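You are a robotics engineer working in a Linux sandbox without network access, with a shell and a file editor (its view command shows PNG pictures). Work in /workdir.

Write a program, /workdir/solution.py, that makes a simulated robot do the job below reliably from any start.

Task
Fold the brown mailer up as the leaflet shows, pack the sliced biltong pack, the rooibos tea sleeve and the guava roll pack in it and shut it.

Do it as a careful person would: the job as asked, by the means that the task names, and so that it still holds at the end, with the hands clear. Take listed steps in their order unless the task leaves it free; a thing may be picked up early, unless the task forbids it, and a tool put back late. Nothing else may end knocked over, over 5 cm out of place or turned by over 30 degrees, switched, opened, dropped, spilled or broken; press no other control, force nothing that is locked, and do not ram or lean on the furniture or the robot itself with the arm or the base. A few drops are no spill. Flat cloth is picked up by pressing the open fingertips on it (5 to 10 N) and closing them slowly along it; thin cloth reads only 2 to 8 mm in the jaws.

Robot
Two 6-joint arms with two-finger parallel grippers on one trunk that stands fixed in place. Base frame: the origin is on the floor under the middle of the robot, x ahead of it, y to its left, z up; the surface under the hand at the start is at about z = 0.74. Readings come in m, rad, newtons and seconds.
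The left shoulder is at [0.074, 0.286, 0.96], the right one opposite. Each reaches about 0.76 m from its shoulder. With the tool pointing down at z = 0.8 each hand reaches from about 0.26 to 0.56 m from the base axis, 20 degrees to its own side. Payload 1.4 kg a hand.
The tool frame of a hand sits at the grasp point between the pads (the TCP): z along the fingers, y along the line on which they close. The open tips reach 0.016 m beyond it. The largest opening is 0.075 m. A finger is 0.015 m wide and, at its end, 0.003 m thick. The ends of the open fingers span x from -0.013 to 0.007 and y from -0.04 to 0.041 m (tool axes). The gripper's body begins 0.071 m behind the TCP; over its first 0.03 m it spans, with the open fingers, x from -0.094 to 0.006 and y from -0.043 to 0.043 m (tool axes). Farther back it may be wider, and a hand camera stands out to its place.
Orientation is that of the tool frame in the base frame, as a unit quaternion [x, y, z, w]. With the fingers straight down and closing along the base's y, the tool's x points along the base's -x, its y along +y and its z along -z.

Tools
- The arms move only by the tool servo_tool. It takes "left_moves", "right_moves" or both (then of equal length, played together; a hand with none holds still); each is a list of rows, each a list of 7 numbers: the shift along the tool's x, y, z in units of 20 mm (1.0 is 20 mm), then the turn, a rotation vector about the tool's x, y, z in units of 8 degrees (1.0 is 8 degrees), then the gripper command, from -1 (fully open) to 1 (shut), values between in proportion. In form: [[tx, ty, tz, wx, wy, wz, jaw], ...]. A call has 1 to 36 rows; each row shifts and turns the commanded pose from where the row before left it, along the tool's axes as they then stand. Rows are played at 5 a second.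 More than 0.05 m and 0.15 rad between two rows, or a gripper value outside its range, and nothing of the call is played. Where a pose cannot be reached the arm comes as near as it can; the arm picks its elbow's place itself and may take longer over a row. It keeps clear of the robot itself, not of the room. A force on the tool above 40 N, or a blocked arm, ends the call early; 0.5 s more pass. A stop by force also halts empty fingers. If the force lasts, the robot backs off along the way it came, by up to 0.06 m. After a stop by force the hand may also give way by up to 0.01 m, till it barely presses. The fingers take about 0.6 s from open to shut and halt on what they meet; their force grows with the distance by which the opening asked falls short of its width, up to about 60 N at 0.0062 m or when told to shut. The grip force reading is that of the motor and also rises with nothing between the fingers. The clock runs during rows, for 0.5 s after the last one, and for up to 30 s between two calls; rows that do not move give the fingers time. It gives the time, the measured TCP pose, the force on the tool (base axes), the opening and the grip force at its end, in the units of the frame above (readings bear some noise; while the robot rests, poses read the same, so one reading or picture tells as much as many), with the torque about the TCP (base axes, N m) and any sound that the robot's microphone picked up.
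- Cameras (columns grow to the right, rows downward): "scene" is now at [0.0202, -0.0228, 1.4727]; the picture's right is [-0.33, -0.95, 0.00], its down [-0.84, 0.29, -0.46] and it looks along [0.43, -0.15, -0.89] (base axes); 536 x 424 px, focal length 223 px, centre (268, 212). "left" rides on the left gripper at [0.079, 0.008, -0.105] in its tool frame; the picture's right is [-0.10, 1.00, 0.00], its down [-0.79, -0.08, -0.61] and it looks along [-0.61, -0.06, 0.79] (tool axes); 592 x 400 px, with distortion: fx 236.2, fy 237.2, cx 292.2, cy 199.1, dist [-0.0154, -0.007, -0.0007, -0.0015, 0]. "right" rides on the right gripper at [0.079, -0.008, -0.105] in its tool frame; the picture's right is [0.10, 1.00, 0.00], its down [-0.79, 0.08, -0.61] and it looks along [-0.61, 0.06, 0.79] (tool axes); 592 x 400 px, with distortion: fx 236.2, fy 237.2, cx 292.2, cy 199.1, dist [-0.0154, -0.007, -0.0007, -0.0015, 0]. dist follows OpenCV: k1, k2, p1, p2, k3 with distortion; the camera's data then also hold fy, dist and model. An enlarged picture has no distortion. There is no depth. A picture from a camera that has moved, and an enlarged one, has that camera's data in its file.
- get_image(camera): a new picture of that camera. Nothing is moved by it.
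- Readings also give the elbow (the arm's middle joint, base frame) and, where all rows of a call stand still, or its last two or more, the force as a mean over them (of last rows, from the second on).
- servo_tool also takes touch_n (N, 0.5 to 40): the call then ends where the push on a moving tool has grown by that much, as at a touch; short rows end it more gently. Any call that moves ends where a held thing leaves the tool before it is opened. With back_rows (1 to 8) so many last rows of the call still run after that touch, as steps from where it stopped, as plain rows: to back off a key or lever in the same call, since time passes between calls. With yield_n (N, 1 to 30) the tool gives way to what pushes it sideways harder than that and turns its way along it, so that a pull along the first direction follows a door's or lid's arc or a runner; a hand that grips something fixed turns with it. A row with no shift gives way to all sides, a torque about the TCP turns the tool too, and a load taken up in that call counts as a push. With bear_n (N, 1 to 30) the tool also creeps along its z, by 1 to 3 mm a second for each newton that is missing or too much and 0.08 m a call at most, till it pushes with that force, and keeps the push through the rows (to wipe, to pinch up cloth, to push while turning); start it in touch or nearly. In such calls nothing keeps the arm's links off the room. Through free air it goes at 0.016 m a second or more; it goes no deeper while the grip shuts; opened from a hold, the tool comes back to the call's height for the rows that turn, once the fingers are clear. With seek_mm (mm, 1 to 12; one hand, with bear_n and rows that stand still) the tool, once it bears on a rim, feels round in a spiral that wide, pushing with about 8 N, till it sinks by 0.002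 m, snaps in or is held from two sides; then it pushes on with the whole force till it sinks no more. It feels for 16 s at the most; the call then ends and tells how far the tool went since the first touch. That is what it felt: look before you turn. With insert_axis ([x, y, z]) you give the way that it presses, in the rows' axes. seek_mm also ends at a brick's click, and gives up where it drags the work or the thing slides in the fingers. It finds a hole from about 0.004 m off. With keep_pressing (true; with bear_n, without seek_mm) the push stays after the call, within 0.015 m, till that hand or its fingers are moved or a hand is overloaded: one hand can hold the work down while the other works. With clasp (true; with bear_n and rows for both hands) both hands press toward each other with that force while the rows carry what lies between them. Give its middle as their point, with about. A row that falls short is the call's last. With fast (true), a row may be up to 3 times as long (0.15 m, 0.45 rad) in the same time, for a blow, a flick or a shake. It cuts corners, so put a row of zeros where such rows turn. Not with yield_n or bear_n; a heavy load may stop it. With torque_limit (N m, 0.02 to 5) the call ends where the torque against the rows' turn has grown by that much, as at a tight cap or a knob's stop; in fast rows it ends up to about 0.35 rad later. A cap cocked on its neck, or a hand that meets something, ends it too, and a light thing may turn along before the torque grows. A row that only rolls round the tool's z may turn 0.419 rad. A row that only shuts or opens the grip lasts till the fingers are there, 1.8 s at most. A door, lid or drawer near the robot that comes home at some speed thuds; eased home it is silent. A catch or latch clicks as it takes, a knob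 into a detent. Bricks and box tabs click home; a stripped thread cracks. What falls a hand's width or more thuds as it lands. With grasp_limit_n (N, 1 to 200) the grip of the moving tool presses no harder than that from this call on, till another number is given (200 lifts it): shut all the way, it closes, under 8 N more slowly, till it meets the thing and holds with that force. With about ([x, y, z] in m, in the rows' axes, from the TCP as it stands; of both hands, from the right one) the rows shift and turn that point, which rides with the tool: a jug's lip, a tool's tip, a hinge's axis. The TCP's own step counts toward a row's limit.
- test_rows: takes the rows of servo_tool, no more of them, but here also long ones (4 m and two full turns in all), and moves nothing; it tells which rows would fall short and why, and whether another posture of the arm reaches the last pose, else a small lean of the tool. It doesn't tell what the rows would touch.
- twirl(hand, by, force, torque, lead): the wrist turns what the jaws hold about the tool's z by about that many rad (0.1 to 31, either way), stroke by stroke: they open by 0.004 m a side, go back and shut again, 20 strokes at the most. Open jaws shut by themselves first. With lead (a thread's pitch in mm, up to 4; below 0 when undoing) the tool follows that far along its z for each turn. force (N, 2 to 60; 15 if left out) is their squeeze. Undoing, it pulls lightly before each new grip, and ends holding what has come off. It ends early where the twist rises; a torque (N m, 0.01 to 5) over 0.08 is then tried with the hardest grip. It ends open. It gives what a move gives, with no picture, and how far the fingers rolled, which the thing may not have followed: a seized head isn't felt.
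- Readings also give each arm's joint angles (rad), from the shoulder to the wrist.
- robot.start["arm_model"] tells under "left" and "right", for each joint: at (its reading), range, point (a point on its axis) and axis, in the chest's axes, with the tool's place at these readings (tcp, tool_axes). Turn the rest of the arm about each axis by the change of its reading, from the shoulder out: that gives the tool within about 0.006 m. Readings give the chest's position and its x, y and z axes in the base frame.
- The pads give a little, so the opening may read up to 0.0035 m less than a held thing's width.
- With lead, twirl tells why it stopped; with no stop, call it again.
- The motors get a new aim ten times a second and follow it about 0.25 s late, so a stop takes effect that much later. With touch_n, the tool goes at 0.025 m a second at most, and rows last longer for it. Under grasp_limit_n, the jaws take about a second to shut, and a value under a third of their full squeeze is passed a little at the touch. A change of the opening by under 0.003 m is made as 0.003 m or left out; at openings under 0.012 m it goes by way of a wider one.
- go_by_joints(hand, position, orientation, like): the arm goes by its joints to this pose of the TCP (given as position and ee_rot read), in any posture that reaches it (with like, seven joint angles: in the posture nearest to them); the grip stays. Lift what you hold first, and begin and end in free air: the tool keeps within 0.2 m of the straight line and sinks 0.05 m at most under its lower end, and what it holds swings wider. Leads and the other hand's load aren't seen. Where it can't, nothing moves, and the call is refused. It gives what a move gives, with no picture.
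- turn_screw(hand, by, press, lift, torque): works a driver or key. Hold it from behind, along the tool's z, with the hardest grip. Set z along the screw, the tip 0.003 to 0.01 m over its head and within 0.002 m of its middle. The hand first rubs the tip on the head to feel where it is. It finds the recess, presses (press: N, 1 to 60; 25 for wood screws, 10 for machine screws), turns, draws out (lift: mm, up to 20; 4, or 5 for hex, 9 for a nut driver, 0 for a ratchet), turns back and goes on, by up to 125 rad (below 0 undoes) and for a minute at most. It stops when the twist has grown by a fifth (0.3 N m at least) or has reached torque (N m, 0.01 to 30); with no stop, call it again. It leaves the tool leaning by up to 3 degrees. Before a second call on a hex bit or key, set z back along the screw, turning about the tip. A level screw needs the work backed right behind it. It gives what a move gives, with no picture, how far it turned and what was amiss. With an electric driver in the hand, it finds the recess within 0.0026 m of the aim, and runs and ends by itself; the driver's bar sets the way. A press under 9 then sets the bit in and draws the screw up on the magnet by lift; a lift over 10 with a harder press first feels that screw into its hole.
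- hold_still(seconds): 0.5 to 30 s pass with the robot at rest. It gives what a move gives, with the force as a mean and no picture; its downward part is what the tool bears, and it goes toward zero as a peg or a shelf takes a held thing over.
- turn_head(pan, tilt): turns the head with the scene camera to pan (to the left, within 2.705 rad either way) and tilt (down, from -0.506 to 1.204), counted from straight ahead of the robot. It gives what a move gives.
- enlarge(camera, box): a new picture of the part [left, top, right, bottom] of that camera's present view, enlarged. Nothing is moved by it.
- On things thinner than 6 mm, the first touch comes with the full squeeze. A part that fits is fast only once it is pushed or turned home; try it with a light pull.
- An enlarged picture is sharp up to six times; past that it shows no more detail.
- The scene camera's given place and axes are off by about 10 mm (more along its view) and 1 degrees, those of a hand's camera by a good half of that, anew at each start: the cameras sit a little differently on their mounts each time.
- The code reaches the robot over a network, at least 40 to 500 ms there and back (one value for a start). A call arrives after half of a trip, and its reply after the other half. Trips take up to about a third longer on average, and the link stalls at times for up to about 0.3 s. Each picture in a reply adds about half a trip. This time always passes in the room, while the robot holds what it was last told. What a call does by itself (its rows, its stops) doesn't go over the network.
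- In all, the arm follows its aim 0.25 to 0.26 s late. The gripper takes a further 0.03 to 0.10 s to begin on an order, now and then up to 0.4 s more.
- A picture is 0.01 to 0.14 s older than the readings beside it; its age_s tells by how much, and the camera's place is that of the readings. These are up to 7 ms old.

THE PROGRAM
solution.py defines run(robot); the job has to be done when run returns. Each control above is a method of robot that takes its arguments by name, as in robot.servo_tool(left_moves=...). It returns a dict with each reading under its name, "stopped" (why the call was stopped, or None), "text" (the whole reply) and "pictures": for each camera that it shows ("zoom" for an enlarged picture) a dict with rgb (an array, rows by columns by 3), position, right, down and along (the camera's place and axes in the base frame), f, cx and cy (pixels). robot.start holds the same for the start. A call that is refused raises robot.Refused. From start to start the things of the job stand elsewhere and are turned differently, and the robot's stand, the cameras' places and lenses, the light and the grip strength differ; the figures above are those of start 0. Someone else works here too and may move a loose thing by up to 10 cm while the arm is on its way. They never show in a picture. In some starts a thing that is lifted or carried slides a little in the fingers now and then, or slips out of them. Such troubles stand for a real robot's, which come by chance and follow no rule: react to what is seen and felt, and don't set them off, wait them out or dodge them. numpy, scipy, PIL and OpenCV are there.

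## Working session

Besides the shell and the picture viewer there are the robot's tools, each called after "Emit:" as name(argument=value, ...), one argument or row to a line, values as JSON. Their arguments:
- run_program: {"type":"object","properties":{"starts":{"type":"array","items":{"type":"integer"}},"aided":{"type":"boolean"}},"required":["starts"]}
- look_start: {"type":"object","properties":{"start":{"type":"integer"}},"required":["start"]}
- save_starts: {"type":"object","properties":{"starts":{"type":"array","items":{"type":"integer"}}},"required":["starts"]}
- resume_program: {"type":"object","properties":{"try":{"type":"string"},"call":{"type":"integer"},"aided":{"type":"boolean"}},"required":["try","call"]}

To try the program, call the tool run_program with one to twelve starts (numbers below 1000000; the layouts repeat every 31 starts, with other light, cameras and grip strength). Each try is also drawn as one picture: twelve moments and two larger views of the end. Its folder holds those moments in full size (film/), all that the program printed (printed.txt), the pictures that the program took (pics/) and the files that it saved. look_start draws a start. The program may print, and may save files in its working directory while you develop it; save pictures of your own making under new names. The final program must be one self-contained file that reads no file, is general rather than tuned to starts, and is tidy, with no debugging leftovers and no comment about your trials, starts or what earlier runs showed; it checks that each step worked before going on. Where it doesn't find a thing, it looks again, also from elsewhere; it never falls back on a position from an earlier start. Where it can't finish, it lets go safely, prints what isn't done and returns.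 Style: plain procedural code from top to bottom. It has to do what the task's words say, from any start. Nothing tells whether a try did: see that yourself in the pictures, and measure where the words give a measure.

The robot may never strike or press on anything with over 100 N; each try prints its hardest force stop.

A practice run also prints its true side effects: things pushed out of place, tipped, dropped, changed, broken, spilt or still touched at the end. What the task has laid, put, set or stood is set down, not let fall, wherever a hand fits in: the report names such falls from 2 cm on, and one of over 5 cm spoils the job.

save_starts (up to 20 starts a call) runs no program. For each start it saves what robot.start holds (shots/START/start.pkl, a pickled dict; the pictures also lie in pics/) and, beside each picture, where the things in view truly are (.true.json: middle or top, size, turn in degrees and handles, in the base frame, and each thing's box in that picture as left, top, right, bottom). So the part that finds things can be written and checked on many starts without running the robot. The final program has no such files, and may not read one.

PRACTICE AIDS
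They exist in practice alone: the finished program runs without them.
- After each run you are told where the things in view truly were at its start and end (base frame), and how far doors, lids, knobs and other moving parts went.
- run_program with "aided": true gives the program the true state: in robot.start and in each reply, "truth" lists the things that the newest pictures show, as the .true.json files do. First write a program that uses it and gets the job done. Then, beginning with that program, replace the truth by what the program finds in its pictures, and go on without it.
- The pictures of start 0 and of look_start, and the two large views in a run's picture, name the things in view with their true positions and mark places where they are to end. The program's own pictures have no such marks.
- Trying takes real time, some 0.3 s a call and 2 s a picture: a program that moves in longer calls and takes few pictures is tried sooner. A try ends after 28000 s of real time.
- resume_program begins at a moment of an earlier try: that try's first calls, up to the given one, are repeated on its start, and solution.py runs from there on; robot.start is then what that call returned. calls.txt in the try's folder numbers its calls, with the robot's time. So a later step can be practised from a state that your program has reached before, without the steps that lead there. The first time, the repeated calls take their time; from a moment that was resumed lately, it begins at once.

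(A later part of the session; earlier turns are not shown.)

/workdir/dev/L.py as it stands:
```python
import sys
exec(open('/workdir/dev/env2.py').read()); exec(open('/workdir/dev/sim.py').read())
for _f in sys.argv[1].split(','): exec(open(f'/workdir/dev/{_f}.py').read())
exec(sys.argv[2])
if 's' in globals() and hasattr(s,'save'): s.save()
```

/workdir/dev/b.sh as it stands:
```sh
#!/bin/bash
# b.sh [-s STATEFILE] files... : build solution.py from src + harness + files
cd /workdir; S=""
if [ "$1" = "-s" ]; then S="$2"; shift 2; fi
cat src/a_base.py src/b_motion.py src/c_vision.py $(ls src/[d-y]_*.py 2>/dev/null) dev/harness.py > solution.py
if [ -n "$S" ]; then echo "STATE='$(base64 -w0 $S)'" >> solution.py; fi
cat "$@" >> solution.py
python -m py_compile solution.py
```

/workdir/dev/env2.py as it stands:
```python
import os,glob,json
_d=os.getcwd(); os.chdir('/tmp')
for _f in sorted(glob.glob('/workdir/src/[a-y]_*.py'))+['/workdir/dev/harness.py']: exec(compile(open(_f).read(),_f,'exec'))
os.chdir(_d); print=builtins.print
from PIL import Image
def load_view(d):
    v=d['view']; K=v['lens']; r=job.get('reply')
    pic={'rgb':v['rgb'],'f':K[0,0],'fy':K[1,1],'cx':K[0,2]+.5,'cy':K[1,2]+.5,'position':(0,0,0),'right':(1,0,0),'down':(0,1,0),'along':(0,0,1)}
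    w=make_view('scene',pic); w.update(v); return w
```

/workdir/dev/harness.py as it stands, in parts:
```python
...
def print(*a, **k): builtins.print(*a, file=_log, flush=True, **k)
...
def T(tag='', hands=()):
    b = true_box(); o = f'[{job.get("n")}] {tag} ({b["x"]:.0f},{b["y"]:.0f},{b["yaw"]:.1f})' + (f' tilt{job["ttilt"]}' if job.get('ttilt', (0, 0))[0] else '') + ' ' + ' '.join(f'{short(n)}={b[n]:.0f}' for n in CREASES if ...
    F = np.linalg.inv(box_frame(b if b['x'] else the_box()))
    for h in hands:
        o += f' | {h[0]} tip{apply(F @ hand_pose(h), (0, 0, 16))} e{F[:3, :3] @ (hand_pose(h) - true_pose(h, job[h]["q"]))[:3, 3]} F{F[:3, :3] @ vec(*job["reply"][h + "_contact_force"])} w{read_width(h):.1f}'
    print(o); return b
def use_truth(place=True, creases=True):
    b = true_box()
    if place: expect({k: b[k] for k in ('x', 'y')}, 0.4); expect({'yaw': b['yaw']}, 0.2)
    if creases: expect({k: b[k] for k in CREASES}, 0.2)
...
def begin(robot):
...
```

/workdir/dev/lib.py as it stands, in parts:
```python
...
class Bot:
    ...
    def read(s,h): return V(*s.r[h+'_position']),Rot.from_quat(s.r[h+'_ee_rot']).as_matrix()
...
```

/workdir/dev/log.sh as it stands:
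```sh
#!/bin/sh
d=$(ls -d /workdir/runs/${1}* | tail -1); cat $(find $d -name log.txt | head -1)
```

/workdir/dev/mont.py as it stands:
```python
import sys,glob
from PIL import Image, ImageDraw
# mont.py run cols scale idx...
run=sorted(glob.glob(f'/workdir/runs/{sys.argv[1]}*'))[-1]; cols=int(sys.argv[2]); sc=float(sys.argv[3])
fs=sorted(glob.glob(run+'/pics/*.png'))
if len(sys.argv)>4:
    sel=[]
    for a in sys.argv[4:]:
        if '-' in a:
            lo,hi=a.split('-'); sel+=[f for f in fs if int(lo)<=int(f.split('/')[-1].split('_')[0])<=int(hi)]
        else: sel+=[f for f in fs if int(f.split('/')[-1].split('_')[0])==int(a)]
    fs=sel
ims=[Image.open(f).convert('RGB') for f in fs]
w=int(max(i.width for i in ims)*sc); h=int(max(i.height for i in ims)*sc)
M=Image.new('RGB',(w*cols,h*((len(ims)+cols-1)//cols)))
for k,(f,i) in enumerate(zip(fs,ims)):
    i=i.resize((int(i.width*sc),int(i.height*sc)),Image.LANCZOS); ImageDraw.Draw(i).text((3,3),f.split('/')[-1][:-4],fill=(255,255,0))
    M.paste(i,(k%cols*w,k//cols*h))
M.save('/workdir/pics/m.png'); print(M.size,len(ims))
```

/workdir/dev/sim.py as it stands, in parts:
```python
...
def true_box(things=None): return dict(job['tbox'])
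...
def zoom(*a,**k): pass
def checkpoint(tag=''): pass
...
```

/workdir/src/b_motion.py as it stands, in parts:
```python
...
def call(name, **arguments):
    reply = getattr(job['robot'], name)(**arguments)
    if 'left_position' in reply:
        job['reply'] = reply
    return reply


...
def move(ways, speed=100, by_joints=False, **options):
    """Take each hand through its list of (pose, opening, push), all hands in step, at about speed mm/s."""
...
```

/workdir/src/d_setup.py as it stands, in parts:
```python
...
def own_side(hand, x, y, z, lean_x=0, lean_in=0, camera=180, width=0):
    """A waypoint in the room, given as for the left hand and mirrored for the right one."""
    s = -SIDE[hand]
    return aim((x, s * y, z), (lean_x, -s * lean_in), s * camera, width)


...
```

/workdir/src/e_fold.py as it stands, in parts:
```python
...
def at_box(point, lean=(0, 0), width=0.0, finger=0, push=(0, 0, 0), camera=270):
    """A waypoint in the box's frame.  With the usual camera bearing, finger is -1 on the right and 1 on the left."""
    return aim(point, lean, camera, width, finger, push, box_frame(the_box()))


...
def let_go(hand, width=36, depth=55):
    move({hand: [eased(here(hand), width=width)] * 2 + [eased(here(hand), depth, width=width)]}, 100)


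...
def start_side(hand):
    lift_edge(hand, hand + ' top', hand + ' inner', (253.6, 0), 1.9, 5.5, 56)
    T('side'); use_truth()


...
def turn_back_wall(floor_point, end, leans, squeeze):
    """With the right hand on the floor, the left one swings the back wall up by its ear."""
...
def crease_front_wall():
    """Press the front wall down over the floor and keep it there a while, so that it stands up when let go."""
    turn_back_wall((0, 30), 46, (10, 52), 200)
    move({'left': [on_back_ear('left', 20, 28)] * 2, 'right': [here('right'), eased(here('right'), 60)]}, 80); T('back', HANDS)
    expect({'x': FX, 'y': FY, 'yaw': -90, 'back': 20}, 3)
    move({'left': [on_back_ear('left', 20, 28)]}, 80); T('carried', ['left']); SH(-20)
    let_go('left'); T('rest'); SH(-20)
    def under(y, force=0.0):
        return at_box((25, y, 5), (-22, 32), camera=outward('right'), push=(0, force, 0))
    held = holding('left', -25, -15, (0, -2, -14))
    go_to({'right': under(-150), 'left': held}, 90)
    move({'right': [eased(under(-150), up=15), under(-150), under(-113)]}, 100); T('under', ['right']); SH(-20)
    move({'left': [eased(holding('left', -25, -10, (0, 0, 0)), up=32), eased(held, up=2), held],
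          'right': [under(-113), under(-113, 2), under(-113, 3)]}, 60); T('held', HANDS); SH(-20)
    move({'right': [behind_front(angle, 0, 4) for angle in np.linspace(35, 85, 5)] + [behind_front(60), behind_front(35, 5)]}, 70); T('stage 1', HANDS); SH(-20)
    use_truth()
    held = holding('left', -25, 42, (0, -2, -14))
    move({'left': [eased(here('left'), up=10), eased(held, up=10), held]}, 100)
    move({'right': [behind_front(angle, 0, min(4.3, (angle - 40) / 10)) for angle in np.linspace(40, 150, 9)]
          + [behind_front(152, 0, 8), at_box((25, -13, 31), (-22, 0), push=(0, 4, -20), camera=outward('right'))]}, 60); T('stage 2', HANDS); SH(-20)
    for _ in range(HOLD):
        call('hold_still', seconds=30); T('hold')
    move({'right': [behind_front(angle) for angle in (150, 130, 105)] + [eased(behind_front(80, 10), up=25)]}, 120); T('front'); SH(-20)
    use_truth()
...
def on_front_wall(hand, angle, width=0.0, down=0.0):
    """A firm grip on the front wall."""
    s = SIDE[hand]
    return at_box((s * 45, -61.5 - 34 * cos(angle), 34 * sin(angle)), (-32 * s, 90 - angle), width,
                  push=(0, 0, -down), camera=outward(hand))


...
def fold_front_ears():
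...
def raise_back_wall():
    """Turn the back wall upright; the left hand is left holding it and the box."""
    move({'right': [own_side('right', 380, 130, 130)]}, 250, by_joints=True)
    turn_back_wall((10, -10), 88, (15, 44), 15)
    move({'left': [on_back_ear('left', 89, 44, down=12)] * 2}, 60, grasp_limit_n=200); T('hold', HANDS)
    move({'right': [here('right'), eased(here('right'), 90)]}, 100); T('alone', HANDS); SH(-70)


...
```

```bash
cd /workdir && python - <<'E'
p='src/e_fold.py'; s=open(p).read()
s=s.replace("""    def under(y, force=0.0):
        return at_box((25, y, 5), (-22, 32),""","""    def under(y, force=0.0):
        return at_box((25, y, 5), (-22, np.interp(y, (-140, -113), (22, 32))),""").replace("under(-150)","under(-140)")
s=s.replace("""    move({'right': [own_side('right', 380, 130, 130)]}, 250, by_joints=True)
    turn_back_wall((10, -10), 88, (15, 44), 15)""","""    move({'left': [on_front_wall('left', 80)]}, 60)
    let_go('left', depth=70); use_truth()
    turn_back_wall((10, -10), 88, (15, 44), 15)""")
open(p,'w').write(s)
E
cat > dev/h4.py <<'E'
def run(robot):
    begin(robot); use_truth()
    start_side('right'); start_side('left'); checkpoint('sides')
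    crease_front_wall(); checkpoint('front'); zoom((0,-30,30),90)
    fold_front_ears(); checkpoint('ears'); zoom((0,-30,30),90)
    raise_back_wall(); checkpoint('back'); zoom((0,-30,30),90)
E
time python dev/L.py g2 "
s=local(x=405,y=-13,yaw=-88,sets={'left back ear':90,'right back ear':90,'left top':8,'left inner':8,'right top':8,'right inner':8}); HOLD=0; job['quiet']=1
crease_front_wall(); fold_front_ears(); job['quiet']=0; raise_back_wall()" | tail -22 | cut -c1-260; dev/b.sh -s runs/032_start29/state040.pkl dev/h4.py
```

```text
[7] carried (454,31,-89.7) back=19 Lt=8 Li=8 Lbe=90 Rt=8 Ri=8 Rbe=90 | l tip[-99.9  96.1  36.5] e[-1.6 -1.3 -2.1] F[-2.9 -7.4  0.3] w3.1
[8] rest (457,31,-89.8) tilt(16, 17) back=17 Lt=8 Li=8 Lbe=90 Rt=8 Ri=8 Rbe=90
[10] under (457,31,-89.8) tilt(16, 17) back=17 Lt=8 Li=8 Lbe=90 Rt=8 Ri=8 Rbe=90 | r tip[  26.  -115.3    4.5] e[ 0.2 -0.1 -0.5] F[-0.8  1.   3.2] w-0.0
[11] held (467,30,-87.2) front=16 back=17 Lt=8 Li=8 Lbe=90 Rt=8 Ri=8 Rbe=90 | l tip[-24.  -20.2   4. ] e[2.3 5.2 1.2] F[ 1.   4.7 15.7] w-0.2 | r tip[  22.  -127.5    2.9] e[ 3.2 -1.4 -2. ] F[-0.1 -3.3 -2.7] w-0.2
[12] stage 1 (471,30,-86.9) front=36 back=16 Lt=8 Li=8 Lbe=90 Rt=8 Ri=8 Rbe=90 | l tip[-24.7 -24.4   4. ] e[1.7 4.5 1.2] F[ 0.6  4.4 15.7] w-0.2 | r tip[  17.9 -139.2   25.5] e[ 0.1 -1.2 -1.2] F[-0.6  0.7  2.9] w-0.0
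[14] stage 2 (471,30,-86.9) front=143 back=16 Lt=8 Li=8 Lfe=-6 Lbe=90 Rt=8 Ri=8 Rfe=-6 Rbe=90 | l tip[-27.7  38.    4.4] e[-2.6 -3.8  1.7] F[-0.6  2.5 17.7] w-0.2 | r tip[ 24.8 -20.1  37.8] e[-0.2 -6.8  6.8] F[  4.7 -14.3  23.4] w-0.2
[15] front (472,30,-86.8) front=74 back=17 Lt=8 Li=8 Lbe=90 Rt=8 Ri=8 Rbe=90
[17] pinched (472,31,-87.7) front=74 back=17 Lt=8 Li=8 Lbe=90 Rt=8 Ri=8 Rbe=90 | r tip[ 44.9 -70.2  31.9] e[-1.6 -0.6 -0.7] F[ 2.9 -2.8  2.1] w3.2
[22] pinch (470,31,-86.8) front=90 back=17 Lt=8 Li=8 Lfe=175 Lbe=90 Rt=8 Ri=8 Rbe=90 | l tip[-70.7 -60.5  22.5] e[-5.  -2.3 -1.4] F[-2.7 -6.6  4.1] w6.4
[23] left front ear (470,31,-86.8) front=90 back=16 Lt=8 Li=8 Lfe=92 Lbe=90 Rt=8 Ri=8 Rbe=90
[25] pinched (470,31,-86.8) front=90 back=17 Lt=8 Li=8 Lfe=91 Lbe=90 Rt=8 Ri=8 Rbe=90 | l tip[-44.9 -61.7  32.4] e[ 0.2 -0.  -1.6] F[-2.3 -4.   0.9] w3.1
[30] pinch (471,31,-86.4) front=89 back=17 Lt=8 Li=8 Lfe=90 Lbe=90 Rt=8 Ri=8 Rfe=174 Rbe=90 | r tip[ 72.  -60.6  23.3] e[ 5.6  0.6 -0.6] F[ 2.8 -6.6  3.7] w6.4
[31] right front ear (471,31,-86.4) front=89 back=16 Lt=8 Li=8 Lfe=90 Lbe=90 Rt=8 Ri=8 Rfe=92 Rbe=90
[33] carried (356,13,-89.7) front=89 back=17 Lt=8 Li=8 Lfe=90 Lbe=90 Rt=8 Ri=8 Rfe=91 Rbe=90
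[39] pinched (357,13,-87.5) front=73 back=16 Lt=8 Li=8 Lfe=90 Lbe=90 Rt=8 Ri=8 Rfe=90 Rbe=90 | l tip[-100.    98.4   33.5] e[-0.1 -1.  -2.3] F[-0.7 -2.4  1. ] w3.1
         L:finger>front:0 L:pad>front:59 L:pad>Lbackear:30 R:tip>floor:20
[40] turned (353,15,-85.2) front=60 back=68 Lt=8 Li=8 Lfe=86 Lbe=90 Rt=8 Ri=8 Rfe=90 Rbe=90 | l tip[-100.1   52.5   46.2] e[-3.8  4.9  6.7] F[2.1 8.  7.3] w3.1 | r tip[ 8.9 -9.2  5.1] e[-2.8 -4.8  2.3] F[-0.2 -2.5 23. ] w-0.3
         L:camera>front:5 L:camera>Lfrontear:11 L:pad>Lbackear:30 R:tip>floor:26
[41] hold (353,15,-85.2) front=60 back=68 Lt=8 Li=8 Lfe=86 Lbe=90 Rt=8 Ri=8 Rfe=90 Rbe=90 | l tip[-100.1   52.1   45.9] e[-3.8  5.3  7. ] F[-0.6 -0.2 22.4] w3.0 | r tip[ 8.9 -9.   5.1] e[-2.8 -4.6  2.3] F[-0.2 -2.5 23. ] w-0.3
         L:camera>Lfrontear:9 L:pad>Lbackear:58 R:tip>floor:20
[42] alone (353,15,-85.2) front=59 back=69 Lt=8 Li=8 Lfe=86 Lbe=90 Rt=8 Ri=8 Rfe=90 Rbe=90 | l tip[-100.1   51.7   45.5] e[-3.9  4.9  6.5] F[-0.7 -0.2 22.2] w3.0 | r tip[ 39.4 -38.9  82.3] e[-1.2 -0.7  1.3] F[-3.4  3.5 -1. ] w-0.0
         L:camera>Lfrontear:7 L:pad>Lbackear:59 R:tip>floor:20
real	0m11.354s
user	0m11.474s
sys	0m0.072s
```

```bash
cd /workdir && sed -i 's/{P\[.mu_pad.\]} 0.012 0.0001/{P["mu_pad"]} 0.003 0.0001/' dev/sim.py && grep -c '0.003 0.0001' dev/sim.py; sed -i 's/turn_back_wall((10, -10), 88, (15, 44), 15)/turn_back_wall((10, -10), 88, (10, 36), 10)/; s/on_back_ear(.left., 89, 44, down=12)/on_back_ear("left", 89, 36, down=12)/' src/e_fold.py
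time python dev/L.py g2 "
s=local(x=356,y=13,yaw=-90,sets={'front':80,'back':17,'left front ear':90,'right front ear':90,'left back ear':90,'right back ear':90,'left top':8,'left inner':8,'right top':8,'right inner':8}); HOLD=0; job['quiet']=1
take_front_wall('left'); job['quiet']=0; raise_back_wall()" | tail -22 | cut -c1-260; dev/b.sh -s runs/032_start29/state040.pkl dev/h4.py
```

```text
1
[2] pinched (358,15,-87.3) tilt(5, 6) front=76 back=14 Lt=8 Li=8 Lfe=90 Lbe=90 Rt=8 Ri=8 Rfe=90 Rbe=90 | l tip[-46.7 -64.8  32.9] e[-0.1 -0.1 -0.6] F[-3.6 -3.   2.6] w3.1
[9] pinched (355,16,-87.3) front=80 back=14 Lt=8 Li=8 Lfe=90 Lbe=90 Rt=8 Ri=8 Rfe=90 Rbe=90 | l tip[-100.    98.7   31.8] e[-0.  -1.1 -2.5] F[1.1 0.8 1.6] w3.2
         L:finger>front:0 L:pad>front:59 L:pad>Lbackear:20 R:tip>floor:21
[10] turned (353,17,-85.9) front=80 back=62 Lt=8 Li=8 Lfe=90 Lbe=90 Rt=8 Ri=8 Rfe=90 Rbe=90 | l tip[-99.9  55.8  46.1] e[-1.8 12.6  7.2] F[ 2.4 10.5  1.1] w3.2 | r tip[ 9.1 -9.9  4.8] e[-1.8 -3.6  2.1] F[-0.4 -2.3 22.4] w-0.3
         L:pad>Lbackear:22 R:tip>floor:24
[11] hold (353,17,-85.9) front=80 back=62 Lt=8 Li=8 Lfe=90 Lbe=90 Rt=8 Ri=8 Rfe=90 Rbe=90 | l tip[-99.9  55.7  45.9] e[-1.8 13.3  7.5] F[ 0.   2.4 15.8] w3.1 | r tip[ 9.2 -9.8  4.8] e[-1.8 -3.5  2.1] F[-0.4 -2.4 22.4] w-0.3
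         L:pad>Lbackear:58 R:tip>floor:19
[12] alone (353,17,-85.9) front=80 back=62 Lt=8 Li=8 Lfe=90 Lbe=90 Rt=8 Ri=8 Rfe=90 Rbe=90 | l tip[-99.9  55.7  45.6] e[-1.8 13.3  7.3] F[ 0.1  2.6 15.5] w3.1 | r tip[ 40.  -34.   84.4] e[-0.6 -0.   1.3] F[-3.4  3.5 -0.8] w0.0
         L:pad>Lbackear:58 R:tip>floor:19
real	0m2.600s
user	0m2.747s
sys	0m0.048s
```

Emit:
resume_program(
  try="032_start29",
  call=40,
  aided=true,
)

```text
start 29: the program ran to its end; ended at 252 s after 57 calls; force stops 0; side effects: home parcel left back ear is still touched; picture: runs/035_start29/film.png
truly, at the start (base frame, m): brown mailer middle [0.405, -0.014, 0.741], turned -89.0 degrees; sliced biltong pack middle [0.619, 0.365, 0.748], turned -82.0 degrees; brown mailer inside top [0.409, -0.014, 0.743], turned -89.0 degrees; rooibos tea sleeve middle [0.627, -0.298, 0.749], turned 152.0 degrees; guava roll pack middle [0.371, -0.407, 0.748], turned -63.0 degrees; brown mailer left front ear middle [0.306, 0.111, 0.741], turned to -0.0 degrees (shut 90.0, open 0.0); brown mailer left outer wall middle [0.402, 0.126, 0.741], turned to 0.0 degrees (shut 90.0, open 0.0); brown mailer left wall top middle [0.401, 0.165, 0.741], turned to 0.0 degrees (shut 90.0, open 0.0); brown mailer right front ear middle [0.312, -0.144, 0.741], turned to -0.0 degrees (shut 90.0, open 0.0); brown mailer front wall middle [0.308, -0.017, 0.741], turned to 0.0 degrees (shut 90.0, open 0.0); brown mailer left inner wall middle [0.4, 0.205, 0.741], turned to 0.0 degrees (shut 90.0, open 0.0); brown mailer right outer wall middle [0.409, -0.154, 0.741], turned to -0.0 degrees (shut 90.0, open 0.0); brown mailer right wall top middle [0.41, -0.194, 0.741], turned to 0.0 degrees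 (shut 90.0, open 0.0); brown mailer left back ear middle [0.499, 0.116, 0.741], turned to 0.0 degrees (shut 90.0, open 0.0); brown mailer right inner wall middle [0.411, -0.233, 0.741], turned to 0.0 degrees (shut 90.0, open 0.0); brown mailer back wall middle [0.504, -0.012, 0.741], turned to -0.0 degrees (shut 90.0, open 0.0)
truly, at the end (base frame, m): brown mailer middle [0.362, 0.014, 0.742], turned -85.0 degrees; sliced biltong pack middle [0.619, 0.365, 0.748], turned -82.0 degrees; brown mailer inside top [0.366, 0.014, 0.743], turned -85.0 degrees; rooibos tea sleeve middle [0.627, -0.298, 0.749], turned 152.0 degrees; guava roll pack middle [0.371, -0.407, 0.748], turned -63.0 degrees; brown mailer left back ear middle [0.412, 0.118, 0.786], turned to 90.6 degrees (shut 90.0, open 0.0); brown mailer front wall middle [0.294, 0.007, 0.777], turned to 79.4 degrees (shut 90.0, open 0.0); brown mailer right front ear middle [0.331, -0.091, 0.781], turned to 88.0 degrees (shut 90.0, open 0.0); brown mailer left outer wall middle [0.349, 0.153, 0.742], turned to 0.1 degrees (shut 90.0, open 0.0); brown mailer left front ear middle [0.312, 0.109, 0.781], turned to 91.9 degrees (shut 90.0, open 0.0); brown mailer left lid wing middle [0.49, 0.145, 0.849], turned to 0.0 degrees (shut 90.0, open 0.0); brown mailer back wall middle [0.444, 0.021, 0.771], turned to 54.6 degrees (shut 90.0, open 0.0); brown mailer left wall top middle [0.346, 0.193, 0.742], turned to 13.5 degrees (shut 90.0, open 0.0); brown mailer right back ear middle [0.43, -0.081, 0.786], turned to 89.8 degrees (shut 90.0, open 0.0); brown mailer left inner wall middle [0.342, 0.23, 0.753], turned to 2.3 degrees (shut 90.0, open 0.0); brown mailer lid middle [0.501, 0.026, 0.849], turned to -0.8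 degrees (shut 90.0, open 0.0)
truly, parts that move: brown mailer left front ear turns from 90 (shut) to 0 (open) degrees: -0 at the start, -78.3 to 155.4 on the way, 91.9 at the end; brown mailer left outer wall turns from 90 (shut) to 0 (open) degrees: 0 at the start, 0 to 0.8 on the way, 0.1 at the end; brown mailer left wall top turns from 90 (shut) to 0 (open) degrees: 0 at the start, 0 to 38.8 on the way, 13.5 at the end; brown mailer right front ear turns from 90 (shut) to 0 (open) degrees: -0 at the start, -78.3 to 149.1 on the way, 88 at the end; brown mailer front wall turns from 90 (shut) to 0 (open) degrees: 0 at the start, 0 to 161.3 on the way, 79.4 at the end; brown mailer left inner wall turns from 90 (shut) to 0 (open) degrees: 0 at the start, 0 to 17.2 on the way, 2.3 at the end; brown mailer right outer wall turns from 90 (shut) to 0 (open) degrees: -0 at the start, -0 to 0.3 on the way, 0 at the end; brown mailer right wall top turns from 90 (shut) to 0 (open) degrees: 0 at the start, 0 to 33.5 on the way, 10.7 at the end
```

```bash
cd /workdir && dev/log.sh 035
```

```text
[42] down (406,-13,-88.6) Lbe=90 Rbe=90 | l tip[-44.2  -6.6   1.6] e[ 1.1 -6.3 -1.1] F[-1.   0.1 10.5] w0.0 | r tip[242.5   2.1   4.6] e[2.  0.7 1.1] F[-0.3 -0.5  8.2] w44.7
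   felt right 1.2 sd 1.2
   felt left -1.2 sd 1.4
[43] pressed (406,-13,-88.3) Lbe=90 Rbe=90 | r tip[229.1   0.9   4.1] e[-0.   0.9  0.5] F[ 6.4  0.3 -0.7] w45.5
[44] lifted (406,-13,-88.3) Lbe=90 Rt=34 Ri=18 Rbe=90 | r tip[201.2   1.2  62.5] e[ 3.7  1.3 -4. ] F[4.6 0.2 1.2] w45.2
[45] side (406,-13,-88.3) Lbe=90 Rt=11 Ri=3 Rbe=90
[47] down (406,-13,-88.3) Lbe=90 Rt=11 Ri=3 Rbe=90 | l tip[-239.8   -4.2    2.5] e[ 0.8 -4.2 -1. ] F[ 1.1 -0.5  5.5] w45.2 | r tip[47.2 -0.6  2.4] e[ 2.1 -0.8 -0.3] F[ 4.3 -1.4 11.8] w0.0
   felt left -0.8 sd 1.0
   felt right -0.4 sd 1.0
[48] pressed (406,-13,-88.3) Lbe=90 Rt=11 Ri=3 Rbe=90 | l tip[-226.5   -3.2    7.1] e[ 2.7 -3.2  3.6] F[-6.7 -0.2 -2.3] w45.8
[49] lifted (406,-13,-88.3) Lt=39 Li=17 Lbe=90 Rt=11 Ri=3 Rbe=90 | l tip[-195.6   -2.9   66.8] e[ 1.8 -2.9  0.3] F[-3.3  0.2  1.3] w45.5
[50] side (406,-13,-88.3) Lt=14 Li=2 Lbe=90 Rt=11 Ri=3 Rbe=90
== checkpoint 50 sides t=81
[54] pinched (406,-13,-88.3) Lt=14 Li=2 Lbe=91 Rt=11 Ri=3 Rbe=90 | l tip[-99.4 105.8  29.8] e[ 0.7 -1.6  5.2] F[-0.3 -0.2  3. ] w2.1
[55] turned (406,-13,-88.3) back=42 Lt=14 Li=2 Lbe=91 Rt=11 Ri=3 Rbe=90 | l tip[-98.7  73.9  51.4] e[ 1.4 -2.3  1.6] F[ 1.2  4.3 -0.1] w2.1 | r tip[ 9.  27.2  4.6] e[ 8.6 -2.9  1.9] F[ 3.5 -6.4 24.3] w0.0
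[56] back (405,-14,-88.6) back=18 Lt=14 Li=2 Lbe=91 Rt=11 Ri=3 Rbe=90 | l tip[-100.5   93.9   41.7] e[ 1.2 -2.9  3. ] F[-1.5 -2.3  0.1] w2.1 | r tip[16.8  5.1 54.7] e[-1.9 -0.4  1.4] F[-0.4  2.2 -1.4] w0.0
[57] carried (453,26,-90.0) back=17 Lt=14 Li=2 Lbe=90 Rt=11 Ri=3 Rbe=90 | l tip[-101.2   94.2   41.4] e[ 2.7 -4.   2.7] F[-2.  -4.8  0. ] w2.1
[58] rest (455,27,-90.0) tilt(14, 15) back=14 Lt=14 Li=2 Lbe=90 Rt=11 Ri=3 Rbe=90
[60] under (460,27,-89.8) tilt(14, 15) back=14 Lt=14 Li=2 Lbe=90 Rt=11 Ri=3 Rbe=90 | r tip[  24.  -119.1    6.5] e[ 2.4 -1.1  1.5] F[ 0.7 -0.3  2.1] w0.0
[61] held (465,27,-88.3) front=22 back=13 Lt=14 Li=2 Lbe=90 Rt=11 Ri=3 Rbe=90 | l tip[-27.2 -23.5   2.4] e[ 1.6  0.4 -0.4] F[-0.9  0.8 12.4] w0.0 | r tip[  20.9 -122.4    7.1] e[2.5 1.1 2. ] F[ 0.1 -1.8 -2. ] w0.0
[62] stage 1 (465,27,-88.3) front=34 back=13 Lt=14 Li=2 Lbe=90 Rt=11 Ri=3 Rbe=90 | l tip[-27.2 -23.6   2.3] e[ 1.6  0.4 -0.4] F[-1.3  1.9 13.6] w0.0 | r tip[  18.4 -130.4   30. ] e[0.5 1.4 3.1] F[-1.2  1.1  1.9] w0.0
[64] stage 2 (464,28,-88.3) front=149 back=13 Lt=14 Li=2 Lfe=-30 Lbe=90 Rt=11 Ri=3 Rfe=-30 Rbe=90 | l tip[-25.7  29.3   1.9] e[ -1.4 -13.2  -0.7] F[-2.9 -1.1 15.1] w0.0 | r tip[28.9 -5.3 35.6] e[2.6 6.1 4.7] F[ 3.2 -8.1 22. ] w0.0
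[65] hold (465,28,-88.2) front=161 back=13 Lt=14 Li=2 Lfe=-78 Lbe=90 Rt=11 Ri=3 Rfe=-78 Rbe=90
[66] hold (465,28,-88.4) front=161 back=13 Lt=14 Li=2 Lfe=-78 Lbe=90 Rt=11 Ri=3 Rfe=-78 Rbe=90
[67] front (465,28,-88.4) front=97 back=13 Lt=14 Li=2 Lfe=-45 Lbe=90 Rt=11 Ri=3 Rfe=-45 Rbe=90
== checkpoint 67 front t=182
[70] pinched (465,28,-88.4) front=96 back=13 Lt=14 Li=2 Lfe=-45 Lbe=90 Rt=11 Ri=3 Rfe=-45 Rbe=90 | r tip[ 44.2 -56.9  36.3] e[-0.7  0.4  2.5] F[ 1.3 -0.6  0.3] w2.1
[75] pinch (480,25,-89.5) front=86 back=12 Lt=14 Li=2 Lfe=155 Lbe=90 Rt=11 Ri=4 Rfe=-45 Rbe=90 | l tip[-68.1 -72.6  26.7] e[-0.   3.3  2.8] F[-0.1 -2.6  1.4] w49.4
[76] left front ear (480,25,-89.1) front=86 back=12 Lt=14 Li=2 Lfe=92 Lbe=90 Rt=11 Ri=4 Rfe=-45 Rbe=90
[78] pinched (481,25,-89.3) front=86 back=12 Lt=14 Li=2 Lfe=92 Lbe=90 Rt=11 Ri=4 Rfe=-45 Rbe=90 | l tip[-42.5 -64.4  37.6] e[2.3 0.7 3.7] F[-2.6 -2.8  1.7] w2.1
[83] pinch (488,31,-88.6) front=87 back=12 Lt=14 Li=2 Lfe=92 Lbe=90 Rt=11 Ri=4 Rfe=149 Rbe=90 | r tip[ 73.6 -65.2  25.3] e[1.8 2.9 1.4] F[ 1.1 -2.8  1.6] w46.8
[84] right front ear (487,30,-88.6) front=87 back=12 Lt=14 Li=2 Lfe=92 Lbe=90 Rt=11 Ri=4 Rfe=88 Rbe=90
[86] carried (366,8,-89.3) front=87 back=12 Lt=14 Li=2 Lfe=92 Lbe=90 Rt=11 Ri=4 Rfe=88 Rbe=90
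== checkpoint 86 ears t=230
[93] pinched (365,12,-86.7) front=79 back=11 Lt=14 Li=2 Lfe=92 Lbe=90 Rt=11 Ri=4 Rfe=88 Rbe=90 | l tip[-100.2   98.5   34.3] e[-0.2 -2.2  1.6] F[-0.1 -1.3  0. ] w2.6
[94] turned (362,14,-85.0) front=79 back=54 Lt=14 Li=2 Lfe=92 Lbe=91 Rt=11 Ri=4 Rfe=88 Rbe=90 | l tip[-97.2  59.3  48.8] e[-0.3 15.9  9.6] F[ 0.6  9.2 -0.7] w2.6 | r tip[13.4 -9.2  4. ] e[ 1.4 -2.7  1.2] F[ 1.  -5.3 23. ] w0.0
[95] hold (362,14,-85.0) front=79 back=54 Lt=14 Li=2 Lfe=92 Lbe=91 Rt=11 Ri=4 Rfe=88 Rbe=90 | l tip[-98.4  57.6  46.5] e[-1.4 14.9  7.9] F[-0.9  2.5 15.1] w2.1 | r tip[13.4 -9.   3.9] e[ 1.4 -2.5  1.1] F[ 2.3 -4.7 21.2] w0.0
[96] alone (362,14,-84.9) front=79 back=55 Lt=14 Li=2 Lfe=92 Lbe=91 Rt=11 Ri=4 Rfe=88 Rbe=90 | l tip[-98.4  57.3  46.6] e[-1.4 14.6  8. ] F[-0.6  2.2 13.4] w2.1 | r tip[ 37.5 -36.9  87.4] e[-3.7 -2.5  4.2] F[-0.  -0.5 -1.2] w0.0
== checkpoint 96 back t=252
```

```bash
cd /workdir && cat > dev/h5.py <<'E'
def run(robot):
    begin(robot); use_truth()
    for s in (5,10,15,30,30,30):
        call('hold_still',seconds=s); print(round(true_box()['front'],1), round(true_box()['left front ear'],1))
    zoom((0,-30,30),90)
E
dev/b.sh -s runs/035_start29/state067.pkl dev/h5.py
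```

```text
(no output)
```

Emit:
resume_program(
  try="035_start29",
  call=67,
  aided=true,
)

```text
start 29: the program ran to its end; ended at 306 s after 7 calls; force stops 0; side effects: home parcel is still touched; picture: runs/036_start29/film.png
truly, at the start (base frame, m): brown mailer middle [0.405, -0.014, 0.741], turned -89.0 degrees; sliced biltong pack middle [0.619, 0.365, 0.748], turned -82.0 degrees; brown mailer inside top [0.409, -0.014, 0.743], turned -89.0 degrees; rooibos tea sleeve middle [0.627, -0.298, 0.749], turned 152.0 degrees; guava roll pack middle [0.371, -0.407, 0.748], turned -63.0 degrees; brown mailer left front ear middle [0.306, 0.111, 0.741], turned to -0.0 degrees (shut 90.0, open 0.0); brown mailer left outer wall middle [0.402, 0.126, 0.741], turned to 0.0 degrees (shut 90.0, open 0.0); brown mailer left wall top middle [0.401, 0.165, 0.741], turned to 0.0 degrees (shut 90.0, open 0.0); brown mailer right front ear middle [0.312, -0.144, 0.741], turned to -0.0 degrees (shut 90.0, open 0.0); brown mailer front wall middle [0.308, -0.017, 0.741], turned to 0.0 degrees (shut 90.0, open 0.0); brown mailer left inner wall middle [0.4, 0.205, 0.741], turned to 0.0 degrees (shut 90.0, open 0.0); brown mailer right outer wall middle [0.409, -0.154, 0.741], turned to -0.0 degrees (shut 90.0, open 0.0); brown mailer right wall top middle [0.41, -0.194, 0.741], turned to 0.0 degrees (shut 90.0, open 0.0); brown mailer left back ear middle [0.499, 0.116, 0.741], turned to 0.0 degrees (shut 90.0, open 0.0); brown mailer right inner wall middle [0.411, -0.233, 0.741], turned to 0.0 degrees (shut 90.0, open 0.0); brown mailer back wall middle [0.504, -0.012, 0.741], turned to -0.0 degrees (shut 90.0, open 0.0)
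truly, at the end (base frame, m): brown mailer middle [0.465, 0.027, 0.741], turned -88.0 degrees; sliced biltong pack middle [0.619, 0.365, 0.748], turned -82.0 degrees; brown mailer inside top [0.469, 0.027, 0.743], turned -88.0 degrees; rooibos tea sleeve middle [0.627, -0.298, 0.749], turned 152.0 degrees; guava roll pack middle [0.371, -0.407, 0.748], turned -63.0 degrees; brown mailer back wall middle [0.562, 0.03, 0.749], turned to 12.6 degrees (shut 90.0, open 0.0); brown mailer front wall middle [0.407, 0.025, 0.778], turned to 96.6 degrees (shut 90.0, open 0.0); brown mailer left back ear middle [0.551, 0.13, 0.776], turned to 89.6 degrees (shut 90.0, open 0.0); brown mailer right front ear middle [0.392, -0.095, 0.779], turned to -44.7 degrees (shut 90.0, open 0.0); brown mailer left outer wall middle [0.46, 0.167, 0.741], turned to 0.0 degrees (shut 90.0, open 0.0); brown mailer left front ear middle [0.384, 0.144, 0.779], turned to -44.7 degrees (shut 90.0, open 0.0); brown mailer right back ear middle [0.557, -0.07, 0.776], turned to 89.9 degrees (shut 90.0, open 0.0); brown mailer left wall top middle [0.459, 0.207, 0.742], turned to 13.5 degrees (shut 90.0, open 0.0); brown mailer lid middle [0.656, 0.033, 0.77], turned to -0.4 degrees (shut 90.0, open 0.0); brown mailer right outer wall middle [0.469, -0.113, 0.741], turned to 0.0 degrees (shut 90.0, open 0.0); brown mailer left lid wing middle [0.652, 0.152, 0.77], turned to 0.0 degrees (shut 90.0, open 0.0)
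truly, parts that move: brown mailer left front ear turns from 90 (shut) to 0 (open) degrees: -0 at the start, -78.3 to -0 on the way, -44.7 at the end; brown mailer left outer wall turns from 90 (shut) to 0 (open) degrees: 0 at the start, 0 to 0.8 on the way, 0 at the end; brown mailer left wall top turns from 90 (shut) to 0 (open) degrees: 0 at the start, 0 to 38.8 on the way, 13.5 at the end; brown mailer right front ear turns from 90 (shut) to 0 (open) degrees: -0 at the start, -78.3 to 0.6 on the way, -44.7 at the end; brown mailer front wall turns from 90 (shut) to 0 (open) degrees: 0 at the start, 0 to 161.3 on the way, 96.6 at the end; brown mailer left inner wall turns from 90 (shut) to 0 (open) degrees: 0 at the start, 0 to 17.2 on the way, 2.2 at the end; brown mailer right outer wall turns from 90 (shut) to 0 (open) degrees: -0 at the start, -0 to 0.3 on the way, 0 at the end; brown mailer right wall top turns from 90 (shut) to 0 (open) degrees: 0 at the start, 0 to 33.5 on the way, 10.7 at the end
```

```bash
cd /workdir && dev/log.sh 036; python dev/mont.py 035 2 0.9 68 87 97
```

```text
96.7 -44.9
96.6 -44.8
96.6 -44.8
96.6 -44.8
96.6 -44.8
96.6 -44.7Traceback (most recent call last):
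  File "/workdir/dev/mont.py", line 14, in <module>
    w=int(max(i.width for i in ims)*sc); h=int(max(i.height for i in ims)*sc)
          ~~~^^^^^^^^^^^^^^^^^^^^^^
ValueError: max() iterable argument is empty
```

View /workdir/pics/m.png

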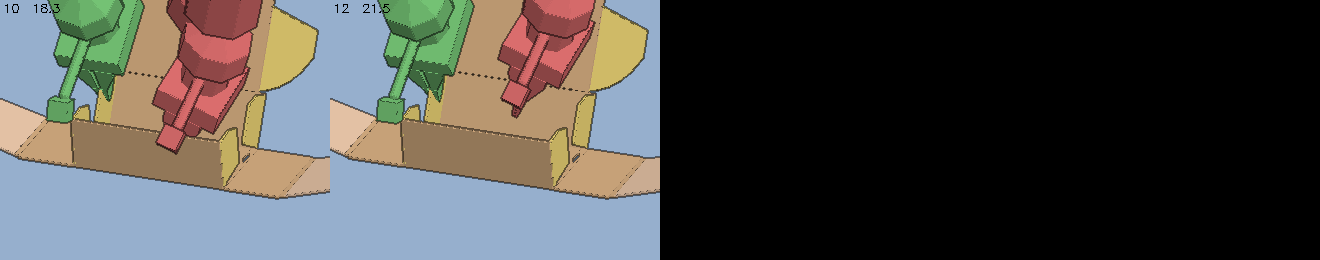

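```bash
cd /workdir && cat > dev/h5.py <<'E'
def run(robot):
    begin(robot); use_truth()
    for a in (89, 100, 80, 70, 110):
        move({'left': [on_front_wall('left', a, down=8)]}, 60); T(f'at {a}',['left'])
        move({'left': [on_front_wall('left', 89, 0, down=0), on_front_wall('left', 89, 40), on_front_wall('left', 89, 40)]}, 60); T('open',['left']); use_truth()
        move({'left': [on_front_wall('left', 89, 0)]*2}, 60)
E
dev/b.sh -s runs/035_start29/state086.pkl dev/h5.py; ls runs/035_start29/pics
```

```text
092_zoom.json
092_zoom.png
115_zoom.json
115_zoom.png
127_zoom.json
127_zoom.png
```

Emit:
resume_program(
  try="035_start29",
  call=86,
  aided=true,
)

```text
start 29: the program ran to its end; ended at 253 s after 15 calls; force stops 0; side effects: home parcel front is still touched; picture: runs/037_start29/film.png
truly, at the start (base frame, m): brown mailer middle [0.405, -0.014, 0.741], turned -89.0 degrees; sliced biltong pack middle [0.619, 0.365, 0.748], turned -82.0 degrees; brown mailer inside top [0.409, -0.014, 0.743], turned -89.0 degrees; rooibos tea sleeve middle [0.627, -0.298, 0.749], turned 152.0 degrees; guava roll pack middle [0.371, -0.407, 0.748], turned -63.0 degrees; brown mailer left front ear middle [0.306, 0.111, 0.741], turned to -0.0 degrees (shut 90.0, open 0.0); brown mailer left outer wall middle [0.402, 0.126, 0.741], turned to 0.0 degrees (shut 90.0, open 0.0); brown mailer left wall top middle [0.401, 0.165, 0.741], turned to 0.0 degrees (shut 90.0, open 0.0); brown mailer right front ear middle [0.312, -0.144, 0.741], turned to -0.0 degrees (shut 90.0, open 0.0); brown mailer front wall middle [0.308, -0.017, 0.741], turned to 0.0 degrees (shut 90.0, open 0.0); brown mailer left inner wall middle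 [0.4, 0.205, 0.741], turned to 0.0 degrees (shut 90.0, open 0.0); brown mailer right outer wall middle [0.409, -0.154, 0.741], turned to -0.0 degrees (shut 90.0, open 0.0); brown mailer right wall top middle [0.41, -0.194, 0.741], turned to 0.0 degrees (shut 90.0, open 0.0); brown mailer left back ear middle [0.499, 0.116, 0.741], turned to 0.0 degrees (shut 90.0, open 0.0); brown mailer right inner wall middle [0.411, -0.233, 0.741], turned to 0.0 degrees (shut 90.0, open 0.0); brown mailer back wall middle [0.504, -0.012, 0.741], turned to -0.0 degrees (shut 90.0, open 0.0)
truly, at the end (base frame, m): brown mailer middle [0.335, 0.057, 0.752], turned -88.0 degrees; sliced biltong pack middle [0.619, 0.365, 0.748], turned -82.0 degrees; brown mailer inside top [0.339, 0.057, 0.753], turned -88.0 degrees; rooibos tea sleeve middle [0.627, -0.298, 0.749], turned 152.0 degrees; guava roll pack middle [0.371, -0.407, 0.748], turned -63.0 degrees; brown mailer front wall middle [0.274, 0.055, 0.799], turned to 79.1 degrees (shut 90.0, open 0.0); brown mailer left front ear middle [0.298, 0.154, 0.799], turned to 91.9 degrees (shut 90.0, open 0.0); brown mailer left outer wall middle [0.33, 0.197, 0.753], turned to 0.2 degrees (shut 90.0, open 0.0); brown mailer right front ear middle [0.305, -0.045, 0.798], turned to 87.9 degrees (shut 90.0, open 0.0); brown mailer right inner wall middle [0.345, -0.161, 0.763], turned to 3.5 degrees (shut 90.0, open 0.0); brown mailer left wall top middle [0.328, 0.236, 0.754], turned to 13.2 degrees (shut 90.0, open 0.0); brown mailer left back ear middle [0.426, 0.16, 0.771], turned to 89.5 degrees (shut 90.0, open 0.0); brown mailer back wall middle [0.432, 0.06, 0.743], turned to 11.6 degrees (shut 90.0, open 0.0); brown mailer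 right wall top middle [0.342, -0.123, 0.753], turned to 10.7 degrees (shut 90.0, open 0.0); brown mailer left inner wall middle [0.329, 0.274, 0.764], turned to 2.2 degrees (shut 90.0, open 0.0); brown mailer right outer wall middle [0.34, -0.083, 0.752], turned to 0.4 degrees (shut 90.0, open 0.0)
truly, parts that move: brown mailer left front ear turns from 90 (shut) to 0 (open) degrees: -0 at the start, -61.1 to 155.4 on the way, 91.9 at the end; brown mailer left outer wall turns from 90 (shut) to 0 (open) degrees: 0 at the start, 0 to 1.7 on the way, 0.2 at the end; brown mailer left wall top turns from 90 (shut) to 0 (open) degrees: 0 at the start, 0 to 13.5 on the way, 13.2 at the end; brown mailer right front ear turns from 90 (shut) to 0 (open) degrees: -0 at the start, -56.1 to 149.1 on the way, 87.9 at the end; brown mailer front wall turns from 90 (shut) to 0 (open) degrees: 0 at the start, 0 to 96.7 on the way, 79.1 at the end; brown mailer left inner wall turns from 90 (shut) to 0 (open) degrees: 0 at the start, 0 to 2.3 on the way, 2.2 at the end; brown mailer right outer wall turns from 90 (shut) to 0 (open) degrees: -0 at the start, -0 to 2.9 on the way, 0.4 at the end; brown mailer right wall top turns from 90 (shut) to 0 (open) degrees: 0 at the start, 0 to 10.7 on the way, 10.7 at the end
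```

```bash
cd /workdir && dev/log.sh 037
```

```text
[87] at 89 (366,8,-89.1) front=88 back=12 Lt=14 Li=2 Lfe=92 Lbe=90 Rt=11 Ri=4 Rfe=88 Rbe=90 | l tip[-45.  -61.7  37. ] e[0.2 0.1 3.1] F[-3.8 -1.6 10.5] w2.1
[88] open (368,8,-89.1) tilt(12, 14) front=88 back=12 Lt=14 Li=2 Lfe=92 Lbe=90 Rt=11 Ri=4 Rfe=88 Rbe=90 | l tip[-42.6 -62.9  38.6] e[2.6 0.9 4.5] F[-0.1 -0.2 -0.8] w40.0
[90] at 100 (369,8,-92.5) tilt(6, 8) front=92 back=12 Lt=14 Li=2 Lfe=92 Lbe=90 Ro=2 Rt=11 Ri=4 Rfe=88 Rbe=90 | l tip[-43.5 -59.2  27.9] e[-1.6 -0.3 -5.4] F[-1.8 -2.1  1.9] w2.1
[91] open (363,13,-89.5) tilt(12, 13) front=86 back=12 Lt=13 Li=2 Lfe=92 Lbe=90 Rt=11 Ri=4 Rfe=88 Rbe=90 | l tip[-39.1 -57.8  37.6] e[ 0.5 -0.5  3.6] F[ 1.   1.6 -0.8] w40.0
[93] at 80 (341,37,-86.6) tilt(3, 6) front=84 back=12 Lt=13 Li=2 Lfe=92 Lbe=90 Ro=3 Rt=11 Ri=4 Rfe=88 Rbe=90 | l tip[-39.5 -61.8  20.3] e[-15.7 -16.5 -12.6] F[0.6 2.4 0.6] w2.1
[94] open (351,23,-88.6) tilt(11, 12) front=84 back=11 Lt=13 Li=2 Lfe=92 Lbe=90 Rt=11 Ri=4 Rfe=88 Rbe=90 | l tip[-33.5 -52.5  36.6] e[ 2.1 -3.   2.7] F[-0.6 -2.3  1.1] w40.0
[96] at 70 (326,51,-83.4) tilt(2, 3) front=75 back=11 Lt=13 Li=2 Lfe=92 Lbe=90 Ro=2 Rt=11 Ri=4 Rfe=88 Rbe=90 | l tip[-33.3 -63.9  17.6] e[-11.8 -16.1 -13.7] F[-0.5  0.2  3.1] w2.1
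[97] open (345,35,-87.5) tilt(11, 12) front=82 back=11 Lt=13 Li=2 Lfe=92 Lbe=90 Rt=11 Ri=4 Rfe=88 Rbe=90 | l tip[-31.3 -56.7  34.9] e[ 2.6 -1.1  1. ] F[-0.1 -1.   0.8] w40.0
[99] at 110 (360,40,-93.0) tilt(11, 12) front=92 back=12 Lo=2 Lt=13 Li=2 Lfe=92 Lbe=90 Rt=11 Ri=4 Rfe=88 Rbe=90 | l tip[-33.5 -59.8  33.7] e[1.1 8.2 2.2] F[-1.4 -5.  10.5] w2.3
[100] open (341,48,-87.7) tilt(11, 13) front=83 back=12 Lt=13 Li=2 Lfe=92 Lbe=90 Rt=11 Ri=4 Rfe=88 Rbe=90 | l tip[-28.4 -58.2  36.7] e[3.2 0.4 2.7] F[ 0.9  1.8 -1.7] w40.0
```

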